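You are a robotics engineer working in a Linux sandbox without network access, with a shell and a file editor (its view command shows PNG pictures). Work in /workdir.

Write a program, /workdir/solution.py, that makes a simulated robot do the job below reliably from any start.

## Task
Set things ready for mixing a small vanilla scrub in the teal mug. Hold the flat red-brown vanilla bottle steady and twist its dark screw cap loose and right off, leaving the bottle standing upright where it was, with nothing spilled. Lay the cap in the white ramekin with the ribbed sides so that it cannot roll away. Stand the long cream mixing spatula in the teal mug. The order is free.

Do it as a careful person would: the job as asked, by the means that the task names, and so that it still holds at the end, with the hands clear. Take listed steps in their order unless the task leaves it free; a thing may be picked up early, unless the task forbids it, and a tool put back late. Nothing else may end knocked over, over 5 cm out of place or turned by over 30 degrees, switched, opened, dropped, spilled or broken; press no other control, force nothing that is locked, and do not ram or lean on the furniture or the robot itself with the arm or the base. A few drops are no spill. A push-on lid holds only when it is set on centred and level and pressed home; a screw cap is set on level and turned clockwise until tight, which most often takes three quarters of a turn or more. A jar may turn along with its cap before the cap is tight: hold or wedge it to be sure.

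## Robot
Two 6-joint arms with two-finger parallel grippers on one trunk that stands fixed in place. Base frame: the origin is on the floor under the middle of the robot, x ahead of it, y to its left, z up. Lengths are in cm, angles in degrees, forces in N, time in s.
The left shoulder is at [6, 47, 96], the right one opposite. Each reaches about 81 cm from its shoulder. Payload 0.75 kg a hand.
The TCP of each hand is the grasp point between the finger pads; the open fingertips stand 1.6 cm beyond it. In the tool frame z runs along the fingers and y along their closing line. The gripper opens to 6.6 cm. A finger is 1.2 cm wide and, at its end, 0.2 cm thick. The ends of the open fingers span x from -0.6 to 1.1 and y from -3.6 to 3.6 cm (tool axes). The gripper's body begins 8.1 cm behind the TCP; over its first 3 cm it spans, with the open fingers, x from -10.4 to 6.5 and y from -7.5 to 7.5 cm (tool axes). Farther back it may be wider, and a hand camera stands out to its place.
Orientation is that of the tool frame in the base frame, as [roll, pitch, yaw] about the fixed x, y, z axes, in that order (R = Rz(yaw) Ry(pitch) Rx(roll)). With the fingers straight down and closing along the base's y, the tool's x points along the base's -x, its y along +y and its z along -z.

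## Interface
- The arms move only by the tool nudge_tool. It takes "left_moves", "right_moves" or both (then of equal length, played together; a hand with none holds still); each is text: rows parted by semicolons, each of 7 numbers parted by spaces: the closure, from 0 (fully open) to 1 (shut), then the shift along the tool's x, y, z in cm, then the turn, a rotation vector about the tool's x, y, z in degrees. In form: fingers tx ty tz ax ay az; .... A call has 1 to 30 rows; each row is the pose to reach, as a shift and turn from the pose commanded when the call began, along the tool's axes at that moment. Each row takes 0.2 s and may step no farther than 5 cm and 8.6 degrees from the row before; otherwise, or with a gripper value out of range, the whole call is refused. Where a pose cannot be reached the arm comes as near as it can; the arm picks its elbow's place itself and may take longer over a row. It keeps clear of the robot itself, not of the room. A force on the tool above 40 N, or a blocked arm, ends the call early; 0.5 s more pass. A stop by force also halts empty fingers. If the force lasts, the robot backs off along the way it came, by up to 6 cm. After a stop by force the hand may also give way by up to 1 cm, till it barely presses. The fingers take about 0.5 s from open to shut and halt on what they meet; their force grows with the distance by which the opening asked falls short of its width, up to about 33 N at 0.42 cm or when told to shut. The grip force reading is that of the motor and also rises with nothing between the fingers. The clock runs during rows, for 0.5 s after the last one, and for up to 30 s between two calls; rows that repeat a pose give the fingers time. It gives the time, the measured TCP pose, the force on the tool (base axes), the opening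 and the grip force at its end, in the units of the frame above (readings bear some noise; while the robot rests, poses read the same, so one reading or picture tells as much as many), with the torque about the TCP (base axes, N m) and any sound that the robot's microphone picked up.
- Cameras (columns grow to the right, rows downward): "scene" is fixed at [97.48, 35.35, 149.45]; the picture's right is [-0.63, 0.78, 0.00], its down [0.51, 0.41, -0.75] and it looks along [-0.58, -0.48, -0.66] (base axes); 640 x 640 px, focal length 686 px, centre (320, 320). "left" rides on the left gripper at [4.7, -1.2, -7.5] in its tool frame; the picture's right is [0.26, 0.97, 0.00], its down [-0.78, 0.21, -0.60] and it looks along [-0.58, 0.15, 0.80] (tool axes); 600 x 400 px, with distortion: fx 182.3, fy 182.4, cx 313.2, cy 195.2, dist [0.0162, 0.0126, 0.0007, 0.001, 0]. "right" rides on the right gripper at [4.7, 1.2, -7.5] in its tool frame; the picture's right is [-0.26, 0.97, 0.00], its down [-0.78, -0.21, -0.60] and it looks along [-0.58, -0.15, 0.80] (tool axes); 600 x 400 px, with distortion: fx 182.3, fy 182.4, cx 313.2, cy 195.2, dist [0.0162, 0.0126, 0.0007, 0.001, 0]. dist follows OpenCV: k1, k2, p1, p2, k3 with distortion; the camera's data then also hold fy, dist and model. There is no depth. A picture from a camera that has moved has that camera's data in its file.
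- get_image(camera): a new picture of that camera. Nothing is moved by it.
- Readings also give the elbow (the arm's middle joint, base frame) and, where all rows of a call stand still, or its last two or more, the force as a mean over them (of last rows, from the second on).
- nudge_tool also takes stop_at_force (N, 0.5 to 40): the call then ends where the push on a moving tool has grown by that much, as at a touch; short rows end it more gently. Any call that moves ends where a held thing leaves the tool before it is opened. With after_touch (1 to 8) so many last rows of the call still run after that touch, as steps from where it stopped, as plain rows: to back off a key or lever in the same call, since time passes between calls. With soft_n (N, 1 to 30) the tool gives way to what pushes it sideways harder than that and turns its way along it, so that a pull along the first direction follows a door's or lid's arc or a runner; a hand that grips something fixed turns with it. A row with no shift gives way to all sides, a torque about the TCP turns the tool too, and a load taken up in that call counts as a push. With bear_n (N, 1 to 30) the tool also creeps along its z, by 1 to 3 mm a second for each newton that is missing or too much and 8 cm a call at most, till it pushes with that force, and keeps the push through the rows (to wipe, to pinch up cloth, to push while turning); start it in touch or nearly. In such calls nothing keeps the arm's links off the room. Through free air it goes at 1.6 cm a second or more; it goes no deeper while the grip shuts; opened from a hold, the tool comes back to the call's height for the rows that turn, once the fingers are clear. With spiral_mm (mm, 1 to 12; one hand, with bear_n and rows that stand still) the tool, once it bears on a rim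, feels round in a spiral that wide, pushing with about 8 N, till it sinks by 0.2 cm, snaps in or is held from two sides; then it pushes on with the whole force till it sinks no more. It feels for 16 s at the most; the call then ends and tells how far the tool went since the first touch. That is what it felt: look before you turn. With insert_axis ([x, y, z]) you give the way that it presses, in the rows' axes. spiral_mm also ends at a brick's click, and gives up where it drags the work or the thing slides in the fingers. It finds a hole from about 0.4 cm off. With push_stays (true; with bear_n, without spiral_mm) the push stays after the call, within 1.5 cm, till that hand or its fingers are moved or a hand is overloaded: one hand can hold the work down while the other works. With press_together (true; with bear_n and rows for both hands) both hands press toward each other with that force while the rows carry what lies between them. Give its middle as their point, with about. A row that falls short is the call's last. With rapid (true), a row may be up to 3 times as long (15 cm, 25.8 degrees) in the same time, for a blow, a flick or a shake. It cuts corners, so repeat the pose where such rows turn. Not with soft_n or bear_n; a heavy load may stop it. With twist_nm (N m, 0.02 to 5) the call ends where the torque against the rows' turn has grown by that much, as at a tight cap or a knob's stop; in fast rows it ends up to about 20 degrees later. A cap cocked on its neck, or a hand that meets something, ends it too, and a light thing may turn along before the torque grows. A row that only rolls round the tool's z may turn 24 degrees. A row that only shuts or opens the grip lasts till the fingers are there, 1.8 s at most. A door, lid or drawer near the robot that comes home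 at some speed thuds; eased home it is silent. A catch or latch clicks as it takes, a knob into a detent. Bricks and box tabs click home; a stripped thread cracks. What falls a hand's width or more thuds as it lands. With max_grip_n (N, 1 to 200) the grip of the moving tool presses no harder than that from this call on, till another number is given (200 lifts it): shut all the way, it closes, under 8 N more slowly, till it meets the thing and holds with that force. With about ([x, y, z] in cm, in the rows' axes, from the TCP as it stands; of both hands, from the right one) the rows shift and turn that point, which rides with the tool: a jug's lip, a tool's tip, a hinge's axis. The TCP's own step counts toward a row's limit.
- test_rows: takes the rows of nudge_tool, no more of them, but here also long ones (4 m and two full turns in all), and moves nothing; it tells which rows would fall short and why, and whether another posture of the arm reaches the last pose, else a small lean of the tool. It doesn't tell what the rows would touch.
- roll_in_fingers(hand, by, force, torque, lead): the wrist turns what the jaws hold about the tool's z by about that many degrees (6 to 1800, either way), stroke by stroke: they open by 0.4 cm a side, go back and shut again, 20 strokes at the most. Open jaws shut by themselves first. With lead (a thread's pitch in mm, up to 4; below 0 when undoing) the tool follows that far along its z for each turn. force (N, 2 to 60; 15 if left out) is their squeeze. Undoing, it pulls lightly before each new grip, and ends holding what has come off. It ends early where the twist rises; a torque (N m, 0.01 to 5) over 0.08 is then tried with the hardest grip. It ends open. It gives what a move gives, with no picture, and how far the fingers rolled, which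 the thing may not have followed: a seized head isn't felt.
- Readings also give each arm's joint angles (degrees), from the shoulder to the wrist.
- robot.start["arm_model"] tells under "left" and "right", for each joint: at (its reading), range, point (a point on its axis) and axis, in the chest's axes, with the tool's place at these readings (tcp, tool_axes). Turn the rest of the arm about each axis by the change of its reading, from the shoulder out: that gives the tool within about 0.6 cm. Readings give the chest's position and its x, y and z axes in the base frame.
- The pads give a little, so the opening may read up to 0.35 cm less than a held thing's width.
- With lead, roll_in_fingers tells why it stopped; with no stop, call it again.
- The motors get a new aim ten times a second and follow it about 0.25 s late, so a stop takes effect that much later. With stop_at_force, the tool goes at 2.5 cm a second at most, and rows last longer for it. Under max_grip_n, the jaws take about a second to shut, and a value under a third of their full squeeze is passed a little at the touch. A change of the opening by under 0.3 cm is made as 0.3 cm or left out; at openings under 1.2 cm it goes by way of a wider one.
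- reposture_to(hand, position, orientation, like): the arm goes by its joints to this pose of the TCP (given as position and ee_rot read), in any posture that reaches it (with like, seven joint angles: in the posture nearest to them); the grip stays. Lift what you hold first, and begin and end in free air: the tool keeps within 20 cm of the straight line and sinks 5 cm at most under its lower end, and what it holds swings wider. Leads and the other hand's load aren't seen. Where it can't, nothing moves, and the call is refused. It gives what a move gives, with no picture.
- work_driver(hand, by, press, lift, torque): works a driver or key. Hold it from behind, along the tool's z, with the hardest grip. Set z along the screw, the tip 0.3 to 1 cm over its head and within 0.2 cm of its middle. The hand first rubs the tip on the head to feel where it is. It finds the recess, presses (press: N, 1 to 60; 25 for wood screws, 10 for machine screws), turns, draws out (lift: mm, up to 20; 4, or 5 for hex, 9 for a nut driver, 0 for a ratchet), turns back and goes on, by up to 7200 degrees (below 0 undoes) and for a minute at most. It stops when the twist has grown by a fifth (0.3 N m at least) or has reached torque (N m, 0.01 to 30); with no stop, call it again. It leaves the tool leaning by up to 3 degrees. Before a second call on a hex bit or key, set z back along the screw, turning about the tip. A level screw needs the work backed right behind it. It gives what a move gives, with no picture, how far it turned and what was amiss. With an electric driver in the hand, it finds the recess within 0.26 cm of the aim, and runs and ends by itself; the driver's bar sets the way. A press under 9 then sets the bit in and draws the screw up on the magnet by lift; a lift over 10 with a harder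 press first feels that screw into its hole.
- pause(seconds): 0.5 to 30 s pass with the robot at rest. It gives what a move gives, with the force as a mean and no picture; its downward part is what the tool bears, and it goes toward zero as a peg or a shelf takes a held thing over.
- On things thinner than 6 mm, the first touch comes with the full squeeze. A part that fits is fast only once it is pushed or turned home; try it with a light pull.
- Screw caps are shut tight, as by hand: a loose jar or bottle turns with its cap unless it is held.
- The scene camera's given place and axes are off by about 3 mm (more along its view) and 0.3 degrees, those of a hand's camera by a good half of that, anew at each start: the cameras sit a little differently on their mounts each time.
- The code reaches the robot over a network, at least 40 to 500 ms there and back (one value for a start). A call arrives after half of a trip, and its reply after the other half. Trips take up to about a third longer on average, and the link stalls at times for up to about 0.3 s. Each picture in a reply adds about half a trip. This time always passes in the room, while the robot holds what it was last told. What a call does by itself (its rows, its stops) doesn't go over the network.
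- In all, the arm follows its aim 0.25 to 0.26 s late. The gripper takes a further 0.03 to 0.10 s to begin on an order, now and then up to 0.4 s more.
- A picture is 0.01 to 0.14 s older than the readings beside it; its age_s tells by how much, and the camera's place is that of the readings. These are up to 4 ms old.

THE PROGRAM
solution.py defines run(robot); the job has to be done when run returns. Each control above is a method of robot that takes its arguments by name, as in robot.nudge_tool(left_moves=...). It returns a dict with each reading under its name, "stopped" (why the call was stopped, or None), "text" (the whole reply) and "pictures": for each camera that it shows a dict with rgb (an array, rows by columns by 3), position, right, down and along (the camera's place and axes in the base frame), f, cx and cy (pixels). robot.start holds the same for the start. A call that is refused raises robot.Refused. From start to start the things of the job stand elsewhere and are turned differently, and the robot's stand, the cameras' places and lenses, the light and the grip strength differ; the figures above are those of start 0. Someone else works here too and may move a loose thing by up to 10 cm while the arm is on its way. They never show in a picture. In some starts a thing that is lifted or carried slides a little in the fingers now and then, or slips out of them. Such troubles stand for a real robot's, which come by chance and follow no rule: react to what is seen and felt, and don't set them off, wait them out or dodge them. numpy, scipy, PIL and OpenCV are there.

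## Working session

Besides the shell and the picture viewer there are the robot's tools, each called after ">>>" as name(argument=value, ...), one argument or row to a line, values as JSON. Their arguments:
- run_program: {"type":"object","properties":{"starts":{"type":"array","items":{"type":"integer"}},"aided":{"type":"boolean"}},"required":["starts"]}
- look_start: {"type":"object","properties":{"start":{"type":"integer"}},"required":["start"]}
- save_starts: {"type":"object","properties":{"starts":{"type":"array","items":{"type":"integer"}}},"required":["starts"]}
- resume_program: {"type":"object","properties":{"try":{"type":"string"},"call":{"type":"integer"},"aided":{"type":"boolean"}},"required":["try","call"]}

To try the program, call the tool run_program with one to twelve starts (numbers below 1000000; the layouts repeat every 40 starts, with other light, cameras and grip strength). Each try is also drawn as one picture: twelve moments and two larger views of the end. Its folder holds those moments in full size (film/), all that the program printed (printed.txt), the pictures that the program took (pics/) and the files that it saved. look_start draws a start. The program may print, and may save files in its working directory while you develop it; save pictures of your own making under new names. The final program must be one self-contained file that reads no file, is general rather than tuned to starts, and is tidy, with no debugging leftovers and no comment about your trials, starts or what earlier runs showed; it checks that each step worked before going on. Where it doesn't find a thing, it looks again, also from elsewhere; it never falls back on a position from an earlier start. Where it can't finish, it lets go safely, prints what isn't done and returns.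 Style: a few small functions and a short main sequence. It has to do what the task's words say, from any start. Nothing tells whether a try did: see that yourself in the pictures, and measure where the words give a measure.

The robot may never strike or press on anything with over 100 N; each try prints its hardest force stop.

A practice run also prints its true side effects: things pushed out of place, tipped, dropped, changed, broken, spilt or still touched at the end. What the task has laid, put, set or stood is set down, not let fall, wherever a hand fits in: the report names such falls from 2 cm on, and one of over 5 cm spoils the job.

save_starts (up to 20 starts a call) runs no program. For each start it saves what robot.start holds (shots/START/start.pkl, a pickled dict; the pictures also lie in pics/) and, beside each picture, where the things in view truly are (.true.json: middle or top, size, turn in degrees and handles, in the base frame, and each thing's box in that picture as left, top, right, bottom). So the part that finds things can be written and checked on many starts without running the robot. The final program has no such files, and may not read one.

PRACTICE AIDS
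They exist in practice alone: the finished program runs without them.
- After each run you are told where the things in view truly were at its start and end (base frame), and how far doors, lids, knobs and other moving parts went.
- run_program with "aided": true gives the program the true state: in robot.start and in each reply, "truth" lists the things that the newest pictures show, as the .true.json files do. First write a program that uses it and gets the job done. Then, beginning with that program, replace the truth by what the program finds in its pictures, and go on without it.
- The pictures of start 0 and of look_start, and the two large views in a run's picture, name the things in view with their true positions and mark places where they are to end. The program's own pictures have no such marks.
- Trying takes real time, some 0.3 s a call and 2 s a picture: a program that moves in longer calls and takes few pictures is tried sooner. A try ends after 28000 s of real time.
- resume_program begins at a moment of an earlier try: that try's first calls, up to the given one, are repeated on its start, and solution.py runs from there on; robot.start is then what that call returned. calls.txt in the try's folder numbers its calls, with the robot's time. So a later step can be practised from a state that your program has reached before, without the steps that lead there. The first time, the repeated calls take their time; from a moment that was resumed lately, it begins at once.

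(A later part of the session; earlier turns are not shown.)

```bash
cd /workdir; cat src/e_bench.py
```

```text
# ---------------------------------------------------------------- what is known of the work place

TABLE_TOP = Thing("table", on_table(0, 0, 0, -40))
STAND = Thing("stand", on_table(-12, 0))
REST = np.array([32.0, -8, 98, 0, 90, 0])
VESSELS = {"spatula": "mug", "cap": "ramekin"}
SETTLED = np.array([.1, .1, 0, 0, 0, 1])


class Bench:
    """The two arms, the things of the job and all that is in their way."""

    def __init__(self, robot):
        self.robot = robot
        self.arms = {side: Arm(robot, side) for side in SIDE}
        self.arms["left"].partner, self.arms["right"].partner = self.arms["right"], self.arms["left"]
        self.shapes = {"mug": "mug", "bottle": "capped", "ramekin": "ramekin", "spatula": "spatula"}
        self.things, self.clutter, self.stowed, self.tried = {}, [], set(), set()
        self.handle = self.depth = self.home = self.last_grasp = None
        self.unscrewed, self.setbacks = 0, collections.Counter()

    def cap_is_off(self):
        self.shapes.update(bottle="bottle", cap="cap")
        self.things["bottle"].shape = "bottle"

    def forget(self, *things):
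        self.things = {name: thing for name, thing in self.things.items() if thing not in things}

    def free_arms(self):
        return [arm for arm in self.arms.values() if not arm.load]

    def carrying(self, thing):
        return next((arm for arm in self.arms.values() if arm.load is thing), None)

    def standing(self):
        """The things of the job that are on the table."""
        return [thing for thing in self.things.values() if not self.carrying(thing)]

    def obstacles(self):
        things = [*self.standing(), *self.clutter, self.handle, STAND, TABLE_TOP]
        if "spatula" in self.stowed and "mug" in self.things:
            things.append(Thing("any lean", self.things["mug"].pose.moved(11.5 * UP)))
        return [thing for thing in things if thing]

    def round_about(self, thing):
        return [other for other in self.obstacles() if other not in (thing, TABLE_TOP)]

    def picture(self, camera):
        view = View(camera, self.robot.get_image(camera=camera)["pictures"][camera])
        for arm in self.arms.values():
            if arm.side == camera:
                view.camera = arm.tool() @ forward(arm.side, arm.q)[0].inverse() @ view.camera
                view.hide_fingers(arm.tool(), arm.opening)
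            else:
                view.hide_balls(arm.balls())
        return view

    def uncovered(self, view, thing):
        """A view with all that may stand in front of a thing, or be taken for it, hidden."""
        others = [*self.things.values(), *self.clutter]
        far = np.linalg.norm(thing.pose.p - view.camera.p)
        return view.without([other for other in others if other is not thing and (
            thing.shape == "spatula" or np.linalg.norm(other.pose.p - view.camera.p) < far)])

    def look(self, arm, target=None):
        """Find the hand among the things by its camera; a target has to be seen where it is thought to be."""
        view, things = self.picture(arm.side), self.standing()
        before = arm.error, arm.doubt, [thing.pose for thing in things]
        slacks = [SETTLED * (3 if thing is target else 1) for thing in things]
        arm.calibrate(view, things, slacks)
        view.camera = arm.tool() @ arm.mount
        note('look', arm.side, arm.error, target and target.pose.p)
        if target and missing(self.uncovered(view, target), target):
            arm.error, arm.doubt, poses = before
            for thing, pose in zip(things, poses):
                thing.pose = pose
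            raise Trouble(f"the {target.shape} is no longer where it was")
        return view

    def check(self):
        """Make sure by the scene camera that no standing thing has been moved; gives those that it sees."""
        view, confirmed = self.picture("scene"), []
        for thing in self.standing():
            clear, twin = self.uncovered(view, thing), replace(thing)
            align(clear, [twin], [STANDING])
            seen, backed = backing(clear, twin)
            note('check', thing.shape, '%.2f %.2f' % (seen, backed), twin.pose.p - thing.pose.p)
            if seen > .4:
                if backed < .5 or np.linalg.norm(twin.pose.p - thing.pose.p) > 1.2:
                    raise Trouble(f"the {thing.shape} is no longer where it was")
                confirmed.append(thing)
        return confirmed

    def unknown(self):
        return [name for name in self.shapes if name not in self.things and name not in self.stowed]

    def in_vessel(self, views, name):
        """Tell if a thing that has been carried toward its vessel is seen in it."""
        vessel, shown = self.things.get(VESSELS.get(name)), spatula_in if name == "spatula" else cap_in
        return name in self.tried and vessel and any(shown(self.uncovered(view, vessel), vessel) for view in views)

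    def find(self, views):
        """Look for the things whose place is not known: in their vessels first, then on the table."""
        for name in self.unknown():
            others = list(self.things.values()) + (self.clutter if name == "cap" else [])
            if self.in_vessel(views, name):
                self.stowed.add(name)
            elif thing := locate(views, self.shapes[name], others):
                self.things[name] = thing

    def survey(self, spread):
        """Find the things, the clutter and the table's edge with the scene camera and the free hands' cameras."""
        self.rest()
        self.forget(*self.standing())
        self.stowed.clear()
        views = [self.picture("scene")]
        self.find(views)
        middle = np.mean([thing.pose.p for thing in self.standing()] or [on_table(50, 0).p], 0)
        for arm in self.free_arms():
            for shift in np.array([(-4, 0, 0), (4, 9, 0), (4, -9, 0)]):
                self.travel(arm, vantage(arm, middle + spread * shift))
                views.append(self.look(arm))
            views.append(self.picture("scene"))
            self.travel(arm, REST)
        doubtful = [t for t in self.standing() if support([self.uncovered(view, t) for view in views], t) < .8]
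        note('doubtful', [t.shape for t in doubtful])
        self.forget(*doubtful)
        self.find(views)
        if self.unknown():
            raise Trouble(f"cannot find the {' or the '.join(self.unknown())}")
        self.handle, things = handle_of(self.things["mug"], views), self.standing()
        if len(self.free_arms()) == 2:
            votes = table_votes(views, things)
            self.depth = depth_inside(votes >= 2)
            self.clutter = find_clutter(views, things + [self.handle], depth_inside(votes >= 1) > 2)

    def rooms(self, arm, path, opening=None, load=None, leeway=(), gone=None):
        """The least gap round an arm in each posture of a path.

        A load is (shape, pose in the tool). It and the fingers have a leeway toward some things.
        A thing that is gone does not count.
        """
        balls = arm.balls(path, opening).reshape(len(path), -1, 4)
        hand, body = balls[:, :FINGER_BALLS], balls[:, FINGER_BALLS:]
        if load:
            hand = np.concatenate([hand, [bulk_balls(load[0], arm.tool(q) @ load[1]) for q in path]], 1)
        things, partner = [thing for thing in self.obstacles() if thing is not gone], arm.partner.balls()
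        leeway = [dict(leeway).get(thing, 0) for thing in things]
        return np.min([(gaps(things, body[..., :3]) - body[..., 3]).min(1),
                       (gaps(things, hand[..., :3], leeway=leeway) - hand[..., 3]).min(1),
                       [apart(own, partner) for own in balls]], 0)

    def travel(self, arm, goal):
        """Swing an arm to a posture by the clearest of some ways."""
        load = arm.load and (arm.load.shape, arm.grasp.pose.inverse())
        least = min(*self.rooms(arm, [arm.q], load=load), 0) - .3
        rises = [np.array([0, rise, 0, 0, 0, 0]) for rise in (0, 10, 20, 35)]
        starts = [arm.q] + (arm.line_to(arm.tool().back(5), 9) or [])
        best = np.inf, None
        for detour, start, first, second in itertools.product(([], [REST]), starts, rises, rises):
            way = [start, start - first, *detour, goal - second, goal]
            legs = [(a, b) for a, b in zip([arm.q] + way, way) if abs(b - a).max() > .5]
            path = [q for a, b in legs for q in np.linspace(a, b, int(abs(b - a) @ [.4, .4, .3, .1, .15, .1]) + 2)]
            cost = .1 * len(path) + len(legs)
            if path and cost < best[0]:
                room = self.rooms(arm, path, load=load)
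                cost += 10 * np.exp(-room).sum() if room.min() > least else np.inf
            if cost < best[0]:
                best = cost, legs
        if best[1] is None:
            raise Trouble(f"the {arm.side} arm has no clear way")
        arm.swing([q for _, q in best[1]])

    def rest(self):
        for arm in self.arms.values():
            if abs(arm.q - REST).max() > 3:
                self.travel(arm, REST)


def vantage(arm, point):
    """A posture high over the table in which the hand points at a place."""
    away = (point - shoulder(arm.side)) * [1, 1, 0]
    for short in range(4, 60, 2):
        where = point - short * away / np.linalg.norm(away) + 30 * UP
        found = arm.postures(Pose(where, aim(bearing(away), np.degrees(np.arctan2(short, 30)))), REST)
        if found and found[0][2] > 40:
            return found[0]
    raise Trouble("no posture to look from")
```

```bash
cd /workdir; cat src/a_geometry.py src/b_vision.py
```

```text
"""Uncap the vanilla bottle, lay the cap in the ramekin, stand the spatula in the mug.

Lengths are in cm and angles in degrees, in the robot's base frame. The scene camera
finds the things; each hand's camera then tells where that hand truly is among them.
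"""
import collections
import contextlib
import copy
import functools
import itertools
import math
from dataclasses import dataclass, replace

import cv2
import numpy as np
from scipy import ndimage
from scipy.linalg import block_diag
from scipy.spatial.distance import cdist
from scipy.spatial.transform import Rotation

TABLE = 76.0
UP = np.array([0.0, 0.0, 1.0])
SIDE = {"left": -1, "right": 1}


class Trouble(Exception):
    """A step did not work out."""


class Stopped(Trouble):
    """A move ended early."""


# ---------------------------------------------------------------- poses and kinematics

def spin(vector):
    """Rotation matrix of a rotation vector."""
    return cv2.Rodrigues(np.radians(vector))[0]


def turn_of(matrix):
    """Rotation vector of a rotation matrix."""
    return Rotation.from_matrix(matrix).as_rotvec(degrees=True)


def rz(angle):
    c, s = math.cos(math.radians(angle)), math.sin(math.radians(angle))
    return np.array([[c, -s, 0], [s, c, 0], [0, 0, 1]])


def ry(angle):
    c, s = math.cos(math.radians(angle)), math.sin(math.radians(angle))
    return np.array([[c, 0, s], [0, 1, 0], [-s, 0, c]])


def bearing(vector):
    return np.degrees(np.arctan2(vector[1], vector[0]))


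def wrap(angle, period=360):
    return (angle + period / 2) % period - period / 2


def aim(heading, tilt=0, roll=0):
    """Tool axes with the fingers tilted from straight down toward a heading."""
    return rz(heading) @ ry(180 - tilt) @ rz(roll)


@dataclass(frozen=True)
class Pose:
    p: np.ndarray
    R: np.ndarray

    def __matmul__(self, other):
        return Pose(self.p + self.R @ other.p, self.R @ other.R)

    def inverse(self):
        return Pose(-self.R.T @ self.p, self.R.T)

    def place(self, points):
        return self.p + np.asarray(points) @ self.R.T

    def moved(self, shift, turn=None):
        """Shifted, and turned about its own origin, along the base's axes."""
        return Pose(self.p + shift, self.R if turn is None else spin(turn) @ self.R)

    def offset_to(self, other):
        return np.r_[other.p - self.p, turn_of(other.R @ self.R.T)]

    def span_to(self, other):
        """The length of the way to another pose, with 2.5 degrees counted as 1 cm."""
        offset = self.offset_to(other)
        return max(np.linalg.norm(offset[:3]), np.linalg.norm(offset[3:]) / 2.5)

    def back(self, distance):
        """Drawn back along its own z."""
        return self.moved(-distance * self.R[:, 2])

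    def toward(self, other, shares):
        """Poses on the straight way to another one."""
        offset = self.offset_to(other)
        return [self.moved(share * offset[:3], share * offset[3:]) for share in shares]


def on_table(x, y, yaw=0, height=0):
    return Pose(np.array([x, y, TABLE + height]), rz(yaw))


UPPER_ARM, FOREARM, HAND, ELBOW_BEND = 30.59, 30.0, 19.97, 11.31
JOINT_LOW = np.array([-174, -103, 20, -174, -104, -174])
JOINT_HIGH = np.array([174, 69.8, 174, 174, 125, 174])


def in_range(q, margin=0):
    return np.all((JOINT_LOW + margin < q) & (q < JOINT_HIGH - margin))


def shoulder(side):
    return np.array([6.0, -47.0 * SIDE[side], 96.0])


def forward(side, q):
    """Tool pose and elbow point at six joint angles."""
    s = SIDE[side]
    waist = rz(s * q[0])
    elbow = shoulder(side) + UPPER_ARM * (waist @ ry(q[1] + ELBOW_BEND))[:, 2]
    forearm = waist @ ry(q[1] + q[2])
    R = forearm @ rz(s * q[3]) @ ry(q[4]) @ rz(s * q[5])
    return Pose(elbow + FOREARM * forearm[:, 2] + HAND * R[:, 2], R), elbow


def postures(side, pose):
    """The joint angles that reach a tool pose: two sets, or none."""
    s = SIDE[side]
    wrist = pose.p - HAND * pose.R[:, 2] - shoulder(side)
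    cosine = (wrist @ wrist - UPPER_ARM ** 2 - FOREARM ** 2) / (2 * UPPER_ARM * FOREARM)
    if abs(cosine) > 1:
        return []
    bend = np.arccos(cosine)
    lean = np.arctan2(np.hypot(*wrist[:2]), wrist[2]) - np.arctan2(
        FOREARM * np.sin(bend), UPPER_ARM + FOREARM * cosine)
    arm = [s * bearing(wrist), np.degrees(lean) - ELBOW_BEND, np.degrees(bend) + ELBOW_BEND]
    W = (rz(bearing(wrist)) @ ry(arm[1] + arm[2])).T @ pose.R
    pitch = np.degrees(np.arccos(np.clip(W[2, 2], -1, 1)))
    return [np.array(arm + [s * bearing(k * W[:2, 2]), k * pitch, s * bearing(k * W[2, :2] * [-1, 1])])
            for k in (1, -1)]


FINGER_BALLS = 24


@functools.lru_cache
def hand_balls(opening):
    """The gripper as balls (x, y, z, radius) in the tool frame, the fingers first."""
    finger = [(0, .3, 1, .6), (0, .4, -.3, .9), (-.7, .9, -1.8, 1), (.7, .9, -1.8, 1), (-1.2, 1.1, -3.2, 1.2),
              (1.3, 1.1, -3.2, 1.2), *[(x, y, z, 1.3) for x in (-1.6, 0, 1.7) for y, z in ((1.4, -4.7), (1.7, -6.4))]]
    balls = [(x, s * (y + opening / 2), z, r) for s in (-1, 1) for x, y, z, r in finger]
    balls += [(s * (2.3 - .17 * abs(y)), y, -8.5, 1.3) for s in (-1, 0, 1) for y in np.linspace(-6.4, 6.4, 9)]
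    balls += [(x, y, z, .6) for x in (-1.8, 1.8) for y in (-7, 7) for z in (-7.8, -9.3)]
    balls += [(5.4, y, -8.3, 1.1) for y in (-1.3, 1.3)]
    balls += [(x, y, z, 1.3) for y in (-1.1, 1.1)
              for x, z in [(-9.4, -11), (-9.9, -12), (-7.6, -12), (-8, -13), (-5, -12.8)]]
    return np.array(balls + [(0, 0, z, 3.2) for z in (-12, -15, -18, -20)])


def arm_balls(side, tool, elbow, opening):
    """Gripper, forearm and upper arm as balls in the base frame."""
    hand, steps, wrist = hand_balls(opening), np.arange(1, 9)[:, None] / 8, tool.back(HAND).p
    centres = [tool.place(hand[:, :3]), wrist + steps * (elbow - wrist), elbow + steps * (shoulder(side) - elbow)]
    return np.column_stack([np.concatenate(centres), np.append(hand[:, 3], [3.6] * 16)])


def apart(balls, others):
    """The least gap between two sets of balls."""
    return (cdist(balls[:, :3], others[:, :3]) - balls[:, 3:] - others[:, 3]).min()
# ---------------------------------------------------------------- shapes and pictures

def drum(radius, *heights, long=0.0, wide=0.0):
    """Corner points of a cylinder, or of a box with rounded upright edges."""
    a = np.radians(np.arange(7.5, 360, 15))
    rim = np.c_[radius * np.cos(a) + long * np.sign(np.cos(a)), radius * np.sin(a) + wide * np.sign(np.sin(a))]
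    return np.concatenate([np.c_[rim, np.full(len(a), z)] for z in heights])


def plate(outline, thickness):
    """Corner points of a flat part, from (x, half width) pairs."""
    return np.array([(x, s * w, z) for x, w in outline for s in (-1, 1) for z in (0, thickness)])


CAP_SEAT, BARE_NECK = 9.0, 1.9


@dataclass(frozen=True)
class Shape:
    """A bulk to keep clear of, and convex parts with mouths that a colour cue sets off in pictures.

    The bulk is a rounded box: half length and half width of its core, radius, height, and if it is hollow.
    Where the shape truly is, edges back about the usual share of its outline.
    """
    bulk: tuple
    cue: str = ""
    parts: tuple = ()
    mouths: tuple = ()
    usual: float = .9


BODY = np.r_[drum(.8, .05, 6.8, long=1.5, wide=.4), drum(.95, 7.9)]
SPATULA = (plate([(-8.68, .5), (-8.45, .71), (2.9, .43)], .35),
           plate([(2.9, .5), (4.6, 1.03), (8.3, 1.03), (8.73, .7)], .2))
SHAPES = {
    "capped": Shape((1.2, 0, 1.25, 10.5, False), "dark", (BODY, drum(.95, 7.9, 9), drum(1.17, 9.05, 10.42))),
    "bottle": Shape((1.2, 0, 1.25, 10.2, False), "dark", (BODY, drum(.95, 7.9, 10.2))),
    "cap": Shape((0, 0, 1.2, 1.5, False), "dark", (drum(1.17, .05, 1.42),)),
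    "mug": Shape((0, 0, 3.9, 9.5, True), "teal", (np.r_[drum(3.83, .55, 9.6), drum(3.45, .05)],),
                 (drum(3.75, 9.5),), .55),
    "handle": Shape((1.4, 0, .7, 8.7, False), "teal", (plate([(-1.8, .5), (1.9, .5)], 8.6),)),
    "ramekin": Shape((0, 0, 4.45, 4.6, True), "light", (), (drum(4.07, 4.5),)),
    "spatula": Shape((7.8, 0, 1, .5, False), "cream", SPATULA),
    "any lean": Shape((0, 0, 7.3, 6, False)),
    "end": Shape((), "cream", (plate([(-8.68, .5), (-8.45, .71), (-4, .6)], .35),)),
    "jar": Shape((0, 0, 3.7, 5.9, False), "either", (drum(3.1, .1, 4.5),), (drum(3.65, 5.8),)),
    "vial": Shape((0, 0, 1.6, 8.3, False), "dark", (drum(1.5, .1, 5.2), drum(1.05, 6.5, 8.25))),
    "table": Shape((200, 200, 0, 40, False)),
    "stand": Shape((30, 60, 0, 7.3, False)),
}
FINGER = np.array([(x, y, z) for x, z, *sides in [
    (-.6, 1.7, 0, .3), (.7, 1.7, 0, .3), (2.8, -4.2, .3, 2.3), (2.4, -5.2, .3, 4), (2.5, -8, .4, 4.2),
    (-2.7, -8, .5, 4.2), (-2.7, -4, .4, 2.3)] for y in sides])


def colour_cues(rgb, white):
    """Pictures in which a step of 1 is a clear edge of the thing that the cue stands for."""
    r, g, b = np.moveaxis(cv2.GaussianBlur(rgb, (0, 0), .7) / white, 2, 0)
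    light = (r + g + b) / 3
    return {"dark": -np.minimum(g, .9) / .12,
            "teal": np.maximum(g - r, .01) / .04,
            "light": np.log(np.maximum(light, .3)) / .05,
            "either": np.log(np.maximum(g, .1)) / .02,
            "cream": np.clip((g - b - 1.5 * np.maximum(r - g, 0)) / light.clip(.6), 0, .2) / .025}


class View:
    """A picture, the pose of its camera and the pixels that the robot hides."""

    def __init__(self, name, picture):
        self.name = name
        axes = np.array([picture[k] for k in ("right", "down", "along")]).T
        self.camera = Pose(np.array(picture["position"], float), Rotation.from_matrix(axes).as_matrix())
        self.focal = np.array([picture["f"], picture.get("fy", picture["f"])])
        self.centre = np.array([picture["cx"], picture["cy"]]) - .5
        self.lens = picture.get("dist", np.zeros(5))
        self.rgb = np.asarray(picture["rgb"], np.float32)
        self.hidden = np.zeros(self.rgb.shape[:2], np.uint8)
        self.white = self.table_colour()
        self.cues = colour_cues(self.rgb, self.white)
        self.edge_cache = {}

    def project(self, points, camera=None):
        camera = camera or self.camera
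        local = (points - camera.p) @ camera.R
        x, y = np.moveaxis(np.clip(local[..., :2] / np.maximum(local[..., 2:], .05), -2.2, 2.2), -1, 0)
        k1, k2, p1, p2, _ = self.lens
        rr = x * x + y * y
        gain = 1 + k1 * rr + k2 * rr * rr
        bent = [x * gain + 2 * p1 * x * y + p2 * (rr + 2 * x * x), y * gain + p1 * (rr + 2 * y * y) + 2 * p2 * x * y]
        return np.stack(bent, -1) * self.focal + self.centre

    def pick(self, image, pixels, outside=0):
        """Values of an image at the nearest pixels."""
        u, v = np.moveaxis(np.rint(pixels).astype(int), -1, 0)
        height, width = image.shape[:2]
        inside = (u >= 0) & (u < width) & (v >= 0) & (v < height)
        return np.where(inside, image[v.clip(0, height - 1), u.clip(0, width - 1)], outside)

    def table_colour(self):
        x, y = np.mgrid[25:80:1., -45:45:1.]
        pixels = self.project(np.stack([x, y, np.full_like(x, TABLE)], -1).reshape(-1, 3))
        colours = np.stack([self.pick(self.rgb[..., k], pixels, -1) for k in range(3)], -1)
        colours = colours[colours[:, 0] >= 0]
        if len(colours) < 50:
            colours = self.rgb[::8, ::8].reshape(-1, 3)
        return np.median(colours[colours.sum(1) >= np.percentile(colours.sum(1), 70)], 0).clip(40)

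    def in_front(self, points):
        local = (points - self.camera.p) @ self.camera.R
        return 2.2 * local[:, 2] > np.hypot(local[:, 0], local[:, 1])

    def shadow(self, *bodies):
        """The pixels that convex bodies cover. They are given by their corners and may reach behind the camera."""
        mask = np.zeros_like(self.hidden)
        for corners in bodies:
            front = self.in_front(corners)
            if not front.all():
                steps, inner = np.linspace(0, 1, 12)[:, None, None, None], corners[front, None]
                corners = (inner + steps * (corners[~front] - inner)).reshape(-1, 3)
                corners = corners[self.in_front(corners)]
            if len(corners):
                cv2.fillConvexPoly(mask, cv2.convexHull(np.rint(self.project(corners)).astype(np.int32)), 1)
        return mask

    def hide_balls(self, balls):
        depth = (balls[:, :3] - self.camera.p) @ self.camera.R[:, 2]
        for centre, size, z in zip(self.project(balls[:, :3]), balls[:, 3] + .6, depth):
            if z > size:
                cv2.circle(self.hidden, tuple(map(int, centre)), int(self.focal[0] * size / z), 1, -1)

    def without(self, things):
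        """The same view with some things hidden."""
        view, shapes = copy.copy(self), [SHAPES[thing.shape] for thing in things]
        corners = [np.concatenate([*shape.parts, *shape.mouths]) for shape in shapes]
        bodies = [thing.pose.place(np.r_[points, points * [1, 1, 0]]) for thing, points in zip(things, corners)]
        view.hidden, view.edge_cache = cv2.dilate(self.shadow(*bodies), np.ones((9, 9))) | self.hidden, {}
        return view

    def hide_fingers(self, tool, opening):
        self.hidden |= self.shadow(*(tool.place((FINGER + [0, opening / 2, 0]) * [1, s, 1]) for s in (-1, 1)))

    def edges(self, cue, reach):
        """For eight outward directions: how clear an edge of a cue lies within reach of each pixel."""
        if (cue, reach) not in self.edge_cache:
            gx, gy = (cv2.Sobel(self.cues[cue], cv2.CV_32F, *d, scale=1 / 8) for d in ((1, 0), (0, 1)))
            disc = cv2.getStructuringElement(cv2.MORPH_ELLIPSE, (2 * reach + 1,) * 2)
            maps = []
            for a in np.radians(np.arange(0, 360, 45)):
                along, across = -gx * np.cos(a) - gy * np.sin(a), gx * np.sin(a) - gy * np.cos(a)
                along = abs(along) if cue == "either" else along
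                clear = np.clip(along - .7 * abs(across), 0, 1) * (self.hidden == 0)
                maps.append(cv2.blur(cv2.dilate(clear.astype(np.float32), disc), (reach, reach)))
            self.edge_cache[cue, reach] = maps
        return self.edge_cache[cue, reach]


@dataclass(eq=False)
class Thing:
    shape: str
    pose: Pose


def outline(view, thing, count=70):
    """Points along a thing's outline in a view (in the thing's frame) and their outward normals."""
    shape, loops = SHAPES[thing.shape], []
    for corners in (*shape.parts, *shape.mouths):
        pixels = view.project(thing.pose.place(corners)).astype(np.float32)
        ring = cv2.convexHull(pixels, returnPoints=False)[:, 0]
        loops.append((corners[np.r_[ring, ring[0]]], pixels[np.r_[ring, ring[0]]]))
    spacing = np.clip(sum(cv2.arcLength(pixels, False) for _, pixels in loops) / count, .1, 12)
    points, normals = [], []
    for n, (corners, pixels) in enumerate(loops):
        steps = np.diff(pixels, axis=0)
        run = np.r_[0, np.cumsum(np.linalg.norm(steps, axis=1) + 1e-6)]
        at = np.arange(spacing / 2, run[-1], spacing)
        side = np.searchsorted(run, at) - 1
        spots = np.stack([np.interp(at, run, corners[:, k]) for k in range(3)], 1)
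        outward = steps[side][:, ::-1] * [1, -1] / np.diff(run)[side, None]
        if n < len(shape.parts):
            free = [all(cv2.pointPolygonTest(other, tuple(beyond), False) < 0 for _, other in loops)
                    for beyond in view.project(thing.pose.place(spots)) + 1.5 * outward]
            spots, outward = spots[free], outward[free]
        points.append(spots)
        normals.append(outward if n < len(shape.parts) else -outward)
    return np.concatenate(points), np.concatenate(normals)


def edge_score(view, thing, pixels, normals, reach):
    """How well edges back an outline, for each of many placings of it in the picture."""
    maps = view.edges(SHAPES[thing.shape].cue, reach)
    bins = np.rint(bearing(normals.T) / 45).astype(int) % 8
    return sum(view.pick(maps[b], pixels[..., bins == b, :]).sum(-1) for b in range(8)) / max(len(bins), 1)


def edge_offsets(view, thing, pixels, normals, reach):
    """Distance along each normal to the best edge, and how clear that edge is (0 to 1)."""
    steps = np.arange(-reach - 2, reach + 3)
    line = (pixels[:, None] + steps[:, None] * normals[:, None]).astype(np.float32)
    values = cv2.remap(view.cues[SHAPES[thing.shape].cue], line, None, cv2.INTER_LINEAR, None, cv2.BORDER_REPLICATE)
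    fall = (values[:, :-2] - values[:, 2:]) / 2
    peak = (fall[:, 1:-1] >= fall[:, :-2]) & (fall[:, 1:-1] >= fall[:, 2:])
    merit = peak * fall[:, 1:-1].clip(0, 1.5) * np.exp(-.5 * (steps[2:-2] / reach) ** 2)
    best, rows = merit.argmax(1), np.arange(len(pixels))
    before, top, after = (fall[rows, best + k] for k in range(3))
    offset = best - reach + np.clip(.5 * (after - before) / (2 * top - before - after + 1e-6), -.5, .5)
    return offset, np.clip(1.5 * top - .25, 0, 1) * (merit.max(1) > 0)


def outline_in_sight(view, thing):
    """The points, normals and pixels of the part of an outline that the robot does not hide."""
    points, normals = outline(view, thing)
    pixels = view.project(thing.pose.place(points))
    seen = (view.pick(view.hidden, pixels + 3 * normals, 1) + view.pick(view.hidden, pixels - 2 * normals, 1)) == 0
    return points[seen], normals[seen], pixels[seen]


def backing(view, thing):
    """The share of a thing's outline that is in sight, and how well edges back that (about 1 if it is there)."""
    points, normals, pixels = outline_in_sight(view, thing)
    if len(points) < 5:
        return 0.0, 0.0
    offset, clear = edge_offsets(view, thing, pixels, normals, 3)
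    backed = np.mean(clear * np.exp(-.5 * (offset / 1.3) ** 2))
    return len(points) / len(outline(view, thing)[0]), backed / SHAPES[thing.shape].usual


def in_sight(view, thing):
    return len(outline_in_sight(view, thing)[0]) > 12


def missing(view, thing):
    """Tell if enough of a thing's outline is in sight, and yet most of that has no edge near it."""
    points, normals, pixels = outline_in_sight(view, thing)
    reach = int(np.clip(.3 * view.focal[0] / np.linalg.norm(thing.pose.p - view.camera.p), 3, 7))
    note('missing?', view.name, thing.shape, len(points), '%.2f' % edge_score(view, thing, pixels, normals, reach))
    return in_sight(view, thing) and edge_score(view, thing, pixels, normals, reach) < .53 * SHAPES[thing.shape].usual


def align(view, things, slacks, tool=None, sway=np.zeros((6, 0)), guess=(), reaches=(8, 6, 4, 3, 2, 2)):
    """Shift things, and the tool that bears the camera, till outlines and edges agree.

    A slack is how far a thing may be off (x, y, z, and the turns about them); the columns of sway
    are the ways in which the tool may be off. Gives how much of each way it is, and the doubt left.
    """
    start = [tool or view.camera] + [thing.pose for thing in things]
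    mount, ways = start[0].inverse() @ view.camera, sway.shape[1]
    spread = block_diag(sway, *map(np.diag, slacks))
    state = np.r_[guess, np.zeros(spread.shape[1] - len(guess))]
    for reach in (*reaches, None):
        poses = [pose.moved(x[:3], x[3:]) for pose, x in zip(start, (spread @ state).reshape(-1, 6))]
        view.camera = poses[0] @ mount
        for thing, pose in zip(things, poses[1:]):
            thing.pose = pose
        if reach is None:
            return state[:ways], np.linalg.inv(firmness)[:ways, :ways]
        firmness, pull = np.eye(len(state)), -state
        for n, thing in enumerate(things, 1):
            points, normals, pixels = outline_in_sight(view, thing)
            if not len(points):
                continue
            offset, clear = edge_offsets(view, thing, pixels, normals, reach)
            rates = np.zeros((len(points), len(spread)))
            for k, step in enumerate(np.eye(6) * .01):
                moved = view.project(thing.pose.moved(step[:3], step[3:]).place(points))
                rates[:, 6 * n + k] = ((moved - pixels) * normals).sum(1) * 100
                if ways:
                    moved = view.project(thing.pose.place(points), poses[0].moved(step[:3], step[3:]) @ mount)
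                    rates[:, k] = ((moved - pixels) * normals).sum(1) * 100
            rates = rates @ spread
            weight = clear / (1 + (2.5 * offset / reach) ** 2) / 1.5 ** 2
            firmness += rates.T @ (weight[:, None] * rates)
            pull = pull + rates.T @ (weight * offset)
        state = state + np.linalg.solve(firmness, pull)


def register(view, things, tool, sway):
    """A first guess for align: of many ways in which the tool may be off, the one that edges back best."""
    guesses = np.random.default_rng(0).normal(size=(4000, sway.shape[1])) * np.linspace(0, 2, 4000)[:, None] ** .3
    offsets = guesses @ sway.T
    turns, scores = Rotation.from_rotvec(offsets[:, 3:], degrees=True).as_matrix(), -.012 * (guesses ** 2).sum(1)
    for thing in things:
        points, normals = outline(view, thing, 30)
        as_seen = (thing.pose.place(points) - tool.p - offsets[:, None, :3]) @ turns + tool.p
        scores += edge_score(view, thing, view.project(as_seen), normals, 5)
    return guesses[scores.argmax()]


WORK_AREA = list(itertools.product(range(28, 80, 15), range(-45, 46, 15)))
STANDING = np.array([2, 2, 0, 0, 0, 20])
YAWS = {"capped": range(0, 180, 30), "bottle": range(0, 180, 30), "spatula": range(0, 360, 6)}


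def search(view, shape, tries=6):
    """The likeliest poses of a shape that stands on the table."""
    block = np.mgrid[-7:8:1., -7:8:1., 0:1].reshape(3, -1).T
    guesses = []
    for (x, y), yaw in itertools.product(WORK_AREA, YAWS.get(shape, [0])):
        thing = Thing(shape, on_table(x, y, yaw))
        reach = int(np.clip(.6 * view.focal[0] / np.linalg.norm(thing.pose.p - view.camera.p), 3, 8)) // 2 * 2 + 1
        points, normals = outline(view, thing, 40)
        scores = edge_score(view, thing, view.project(thing.pose.place(points) + block[:, None]), normals, reach)
        guesses.append((scores.max(), Thing(shape, thing.pose.moved(block[scores.argmax()]))))
    found = []
    for _, thing in sorted(guesses, key=lambda guess: -guess[0]):
        alike = sum(np.linalg.norm(thing.pose.p - other.pose.p) < 3 for other in found)
        if len(found) < tries and alike < (3 if shape in YAWS else 1):
            align(view, [thing], [STANDING])
            found.append(thing)
    return found


def support(views, thing):
    """How well all views together back a thing: about 1 if it is there and in sight."""
    seen, backed = np.array([backing(view, thing) for view in views]).T
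    return seen @ backed / max(seen.sum(), .6)


def locate(views, shape, others):
    """The thing of a shape that the views back best, clear of some others; None if they back none well."""
    views = [view.without(others) for view in views]
    found = [thing for view in views for thing in search(view, shape)
             if not others or gaps(others, bulk_balls(shape, thing.pose)[:, :3], True).min() > 0]
    thing = max(found, key=lambda thing: support(views, thing), default=None)
    return thing if thing and support(views, thing) > .6 else None
```

```bash
cd /workdir; cat src/c_arm.py src/d_map.py
```

```text
# ---------------------------------------------------------------- the arms

WIDEST = 6.6
MOST_PUSH = 2.5
FIRST_DOUBT = np.array([1, 1, 1, 2.5, 2.5, 2.5, .5, .5, .3, .5, .5, .5])
FRESH_DOUBT = np.array([.03, .03, .03, .1, .1, .1, .12, .12, .12, .35, .35, .35])


def lags(q):
    """How far weight and friction keep each joint off its command while its angle rises, and while it falls."""
    burden = math.sin(math.radians(q[1] + ELBOW_BEND))
    return np.array([[-.1, .5, 0, -.1, -.15, -.2], [.1, 1.55 + 1.5 * burden, .55, .1, .2, .2]])


class Arm:
    """One arm: its readings, its last command and how far it truly is from its readings.

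    That error is six joint offsets and a shift and turn of the tool.
    """

    def __init__(self, robot, side):
        self.robot, self.side = robot, side
        self.error, self.doubt = np.zeros(12), np.diag(FIRST_DOUBT ** 2)
        self.closure, self.load, self.grasp, self.partner = 0.0, None, None, None
        self.read(robot.start)
        self.command = self.q - lags(self.q).mean(0)
        self.mount = forward(side, self.q)[0].inverse() @ View(side, robot.start["pictures"][side]).camera

    def read(self, reply):
        self.q = np.delete(reply[self.side + "_joint angles"], 2)
        self.opening = reply[self.side + "_grip_width"]
        if self.load:
            self.load.pose = self.tool() @ self.grasp.pose.inverse()

    def heed(self, command, reply):
        self.read(reply)
        self.partner.read(reply)
        self.command = self.q - lags(self.q).mean(0) if reply["stopped"] else command
        if reply["stopped"]:
            raise Stopped(f"the {self.side} arm was stopped: {reply['stopped']}")

    def tool(self, q=None):
        """The tool's true pose, as far as it is known."""
        pose = forward(self.side, (self.q if q is None else q) + self.error[:6])[0]
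        return pose.moved(self.error[6:9], self.error[9:])

    def balls(self, path=None, opening=None):
        """The arm as balls, in its posture or in each of a path's."""
        path = np.atleast_2d(self.q if path is None else path)
        return np.concatenate([arm_balls(self.side, self.tool(q), forward(self.side, q)[1], opening or self.opening)
                               for q in path])

    def postures(self, pose, like=None):
        """Readings at which the tool is truly at a pose, the nearest first."""
        found = [q - self.error[:6] for q in postures(self.side, pose.moved(-self.error[6:9], -self.error[9:]))]
        like = self.q if like is None else like
        return sorted(filter(in_range, found), key=lambda q: abs(q - like).sum())

    def trace(self, poses, q):
        """Postures that pass smoothly through poses, starting next to q; None if there are none."""
        path = []
        for pose in poses:
            near = self.postures(pose, q)
            if not near or abs(near[0] - q).max() > 35:
                return None
            q = near[0]
            path.append(q)
        return path

    def calibrate(self, view, things, slacks):
        """Learn the arm's error from where its camera sees things."""
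        tool = self.tool()
        rates = [tool.offset_to(self.tool(self.q + step)) * 100 for step in np.eye(6) * .01]
        root = np.linalg.cholesky(self.doubt + np.diag(FRESH_DOUBT ** 2))
        sway = np.c_[np.transpose(rates), np.eye(6)] @ root
        change, doubt = align(view, things, slacks, tool, sway, register(view, things, tool, sway))
        self.error, self.doubt = self.error + root @ change, root @ doubt @ root.T

    def send(self, commands):
        origin = forward(self.side, self.command)[0].inverse()
        steps = [origin @ forward(self.side, q)[0] for q in commands]
        rows = [(self.closure, *step.p, *turn_of(step.R)) for step in steps]
        text = ";".join(" ".join(f"{value:.3f}" for value in row) for row in rows)
        return self.robot.nudge_tool(**{self.side + "_moves": text})

    def follow(self, path, push=MOST_PUSH):
        """Pass through postures, about one a row, with commands that lead by the joints' lag and keep some push."""
        lag = np.clip(self.q - self.command, *(lags(self.q) + [[-push], [push]]))
        commands = [self.command]
        for last, q in zip([self.q] + path, path):
            rising, falling = lags(q)
            lag = np.clip(lag - 8 * (q - last), np.minimum(lag, rising), np.maximum(lag, falling))
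            span = forward(self.side, commands[-1])[0].span_to(forward(self.side, q - lag)[0])
            commands.extend(np.linspace(commands[-1], q - lag, int(span / 3.2) + 2)[1:])
        for first in range(1, len(commands), 29):
            rows = commands[first:first + 29]
            self.heed(rows[-1], self.send(rows + rows[-1:]))

    def relax(self):
        self.follow([self.q], push=0)

    def line_to(self, goal, pace):
        """Postures on a straight line of the tool, about pace cm apart; None if they are out of reach."""
        count = int(self.tool().span_to(goal) / pace) + 1
        return self.trace(self.tool().toward(goal, np.arange(1, count + 1) / count), self.q)

    def glide(self, goal, pace=1.5):
        path = self.line_to(goal, pace)
        if path is None:
            raise Trouble(f"the {self.side} arm cannot reach where it should go")
        self.follow(path)

    def settle(self, goal, pace=1.5, within=.15):
        """Glide to a pose in free air and take up what the joints fall short."""
        for slack in within + np.array([0, 0, 0, 0, .2, .4, .6]):
            offset = self.tool().offset_to(goal)
            if np.linalg.norm(offset[:3]) < slack and np.linalg.norm(offset[3:]) < 6 * slack:
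                return
            if slack > within: note('unsettled', self.side, offset, self.q - self.command)
            self.glide(goal, pace)
        raise Trouble(f"something is in the way of the {self.side} hand")

    def swing(self, way):
        """Pass through postures on straight lines of the joints, then pin the robot's command to the last one."""
        lines = [np.linspace(a, b, int(abs(b - a).max() / 6) + 2)[1:] for a, b in zip([self.q] + way, way)]
        self.follow(list(np.concatenate(lines)))
        pose = forward(self.side, self.command)[0]
        with contextlib.suppress(self.robot.Refused):
            self.heed(self.command, self.robot.reposture_to(
                hand=self.side, position=pose.p.tolist(), like=np.insert(self.command, 2, 0).tolist(),
                orientation=Rotation.from_matrix(pose.R).as_euler("xyz", degrees=True).tolist()))
        note('swing', self.side, self.q - way[-1])

    def grip(self, opening):
        """Open or shut the fingers; a stop by force halts them, so they get a second go."""
        self.closure = float(np.clip(1 - opening / WIDEST, 0, 1))
        try:
            self.heed(self.command, self.send([self.command]))
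        except Stopped:
            self.heed(self.command, self.send([self.command]))
# ---------------------------------------------------------------- the table and what else stands on it

GRID = np.moveaxis(np.mgrid[20:80:1., -55:50:1., TABLE:TABLE + 1][..., 0], 0, -1)


def gaps(things, points, filled=False, leeway=0):
    """Distance from each of some points to the nearest bulk of some things, plus each thing's leeway."""
    long, wide, radius, height, hollow = np.array([SHAPES[thing.shape].bulk for thing in things]).T[..., None]
    places, axes = np.array([thing.pose.p for thing in things]), np.array([thing.pose.R for thing in things])
    x, y, z = np.moveaxis((np.reshape(points, (-1, 3)) - places[:, None]) @ axes, -1, 0)
    across = np.hypot(np.maximum(abs(x) - long, 0), np.maximum(abs(y) - wide, 0)) - radius
    across = across if filled else np.where(hollow, abs(across + .2) - .2, across)
    above = abs(z - height / 2) - height / 2
    distance = np.hypot(np.maximum(across, 0), np.maximum(above, 0)) + np.minimum(np.maximum(across, above), 0)
    return (distance + np.reshape(leeway, (-1, 1))).min(0).reshape(np.shape(points)[:-1])


def bulk_balls(shape, pose):
    """A thing's bulk as balls."""
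    long, _, radius, height, _ = SHAPES[shape].bulk
    rise = max(height / 2 - radius, 0)
    xs, zs = (np.linspace(-half, half, int(half + 1.5)) for half in (long, rise))
    centres = pose.place([(x, 0, z + height / 2) for x in xs for z in zs])
    return np.c_[centres, np.full(len(centres), radius)]


def table_votes(views, things):
    """For each cell of the grid, how many cameras see it on the smooth, pale surface round the things."""
    near = GRID[gaps(things, GRID) < 6]
    bare = {}
    for view in views:
        colour = cv2.GaussianBlur(view.rgb, (0, 0), 1.2) / view.white
        light = colour.mean(2).clip(.05)
        plain = (light > .45) & (np.ptp(colour, axis=2) < .12 * light) & (np.hypot(*np.gradient(np.log(light))) < .015)
        patches, _ = ndimage.label(ndimage.binary_opening(plain & (view.hidden == 0), iterations=3))
        sizes = np.bincount(view.pick(patches, view.project(near)))[1:]
        table = np.isin(patches, 1 + np.flatnonzero(sizes > .08 * len(near)))
        bare[view.name] = bare.get(view.name, False) | (view.pick(table, view.project(GRID)) > 0)
    return sum(bare.values())


def depth_inside(cells):
    """For each cell of the grid, how far it lies inside the convex hull of some cells."""
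    hull = np.zeros(cells.shape, np.uint8)
    cv2.fillConvexPoly(hull, cv2.convexHull(np.argwhere(cells)[:, ::-1]), 1)
    return ndimage.distance_transform_edt(hull)


def likeness(views, shape, cells):
    """For some cells of the grid, how well all views back a round shape that stands there."""
    backed, seen = np.zeros((2, *cells.shape))
    for view, (i, j) in itertools.product(views, np.unique(np.argwhere(cells) // 5 * 5, axis=0)):
        block = np.s_[i:i + 5, j:j + 5]
        thing = Thing(shape, on_table(*GRID[i + 2, j + 2, :2]))
        if view.pick(view.rgb[..., 0], view.project(thing.pose.p + 3 * UP), -1) >= 0:
            points, normals = outline(view, thing, 40)
            pixels = view.project(points + GRID[block][..., None, :])
            backed[block] += edge_score(view, thing, pixels, normals, 3)
            seen[block] += (view.pick(view.hidden, pixels, 1) == 0).mean(-1)
    return cells * backed / (seen + .5)


def find_clutter(views, things, cells):
    """The small bottles and jars that stand about."""
    found = []
    for shape, least in (("vial", .45), ("jar", .72)):
        scores = likeness([view.without(things + found) for view in views], shape, cells)
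        for i, j in sorted(np.argwhere(scores > least), key=lambda cell: -scores[tuple(cell)]):
            if gaps(things + found, GRID[i, j], True) > SHAPES[shape].bulk[2]:
                block = np.s_[max(i - 1, 0):i + 2, max(j - 1, 0):j + 2]
                found.append(Thing(shape, on_table(*np.average(GRID[block], (0, 1), np.exp(12 * scores[block]))[:2])))
    return found


def handle_of(mug, views):
    """The mug's handle: on the side where the views show teal beside the mug."""
    bow = np.array([(5.5, 0, 2.6), (6.9, 0, 4), (7.2, 0, 5.5), (6.9, 0, 7), (5.5, 0, 8)])
    yaws = np.arange(0, 360, 5)
    bows, scores = mug.pose.p + np.array([bow @ rz(yaw).T for yaw in yaws]), 0
    for view in views:
        teal = (view.cues["teal"].clip(0, 1.5) - .6) * (view.without([mug]).hidden == 0)
        scores = scores + view.pick(teal, view.project(bows)).sum(1)
    turn = rz(yaws[scores.argmax()])
    return Thing("handle", Pose(mug.pose.p + 5.7 * turn[:, 0], turn))


# ---------------------------------------------------------------- things in the fingers and in their vessels

def cream_cover(view, parts, poses):
    """For each pose of some parts: how many pixels of their shadow are cream, less those that clearly are not."""
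    cream = cv2.dilate((view.cues["cream"] / 2 - .6).clip(0, 1), np.ones((4, 4)))
    smooth = cv2.GaussianBlur(view.rgb, (0, 0), 1)
    unclear = ((smooth / view.white).max(2) < .3) | (smooth.min(2) > 245)
    worth = (cream - (1 - cream) * np.where(unclear, .1, .7)).astype(np.float32)
    return np.array([worth[view.shadow(*map(pose.place, parts)) > 0].sum() for pose in poses])


def hanging(views, spatula, tool):
    """The new pose of the held spatula, if it has clearly swung about the fingertips or slid through them."""
    pinch = spatula.pose.inverse().place(tool.back(-1.4).p)[0] * np.eye(3)[0]
    changes = np.array([(0, 0), *itertools.product(range(-90, 91, 6), (-3, -1.5, 0, 1.5, 3, 4.5))])
    poses = [spatula.pose @ Pose(pinch + ry(swing) @ ([slide, 0, 0] - pinch), ry(swing)) for swing, slide in changes]
    tips = np.array([pose.place([8.7, 0, 0]) for pose in poses])
    covers = [cream_cover(view, SPATULA, poses) for view in views]
    scores = sum(cover / (max(cover.max(), 0) + 1000) for cover in covers) - abs(changes) @ [.001, .03]
    best = np.where(tool.inverse().place(tips)[:, 2] > -8, scores, -9).argmax()
    note('hanging', changes[best], '%.2f' % (scores[best] - scores[0]), *[np.array([c[k] for c in covers]).round() for k in (0, best)])
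    return poses[best] if scores[best] > scores[0] + .3 and np.linalg.norm(tips[best] - tips[0]) > 2 else None


def spatula_in(view, mug):
    """Tell if a view shows the spatula's handle standing out of the mug."""
    view, scores = view.without([mug]), [0]
    for heading, lean in itertools.product(range(0, 360, 8), (15, 22, 30, 38)):
        axes = rz(heading) @ ry(90 + lean)
        rim = mug.pose.p + rz(heading) @ [3.4, 0, 9.6]
        end = Thing("end", Pose(rim - (8.5 / axes[2, 0] + 8.7) * axes[:, 0], axes))
        points, normals = outline(view, end, 30)
        pixels = view.project(end.pose.place(points))
        if len(pixels) and np.ptp(pixels, axis=0).max() > 25:
            scores.append(edge_score(view, end, pixels, normals, 3))
    note('spatula_in', view.name, max(scores))
    return max(scores) > .58


def cap_in(view, ramekin):
    """Tell if a view shows a patch of the cap's size in the ramekin that is redder than the rest."""
    inside = view.shadow(ramekin.pose.place(drum(3.7, 4.4))) > view.hidden
    size = int(view.focal[0] / np.linalg.norm(ramekin.pose.p - view.camera.p)) + 1
    if inside.sum() < 8 * size ** 2:
        return False
    red, green, _ = np.moveaxis(np.log(cv2.GaussianBlur(view.rgb, (0, 0), 1.5) / view.white + .01), 2, 0)
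    redder = (red - green - np.median((red - green)[inside])) * inside
    patches = cv2.erode(redder, cv2.getStructuringElement(cv2.MORPH_ELLIPSE, (size, size)))
    note('cap_in', view.name, patches.max())
    return patches.max() > .04
```

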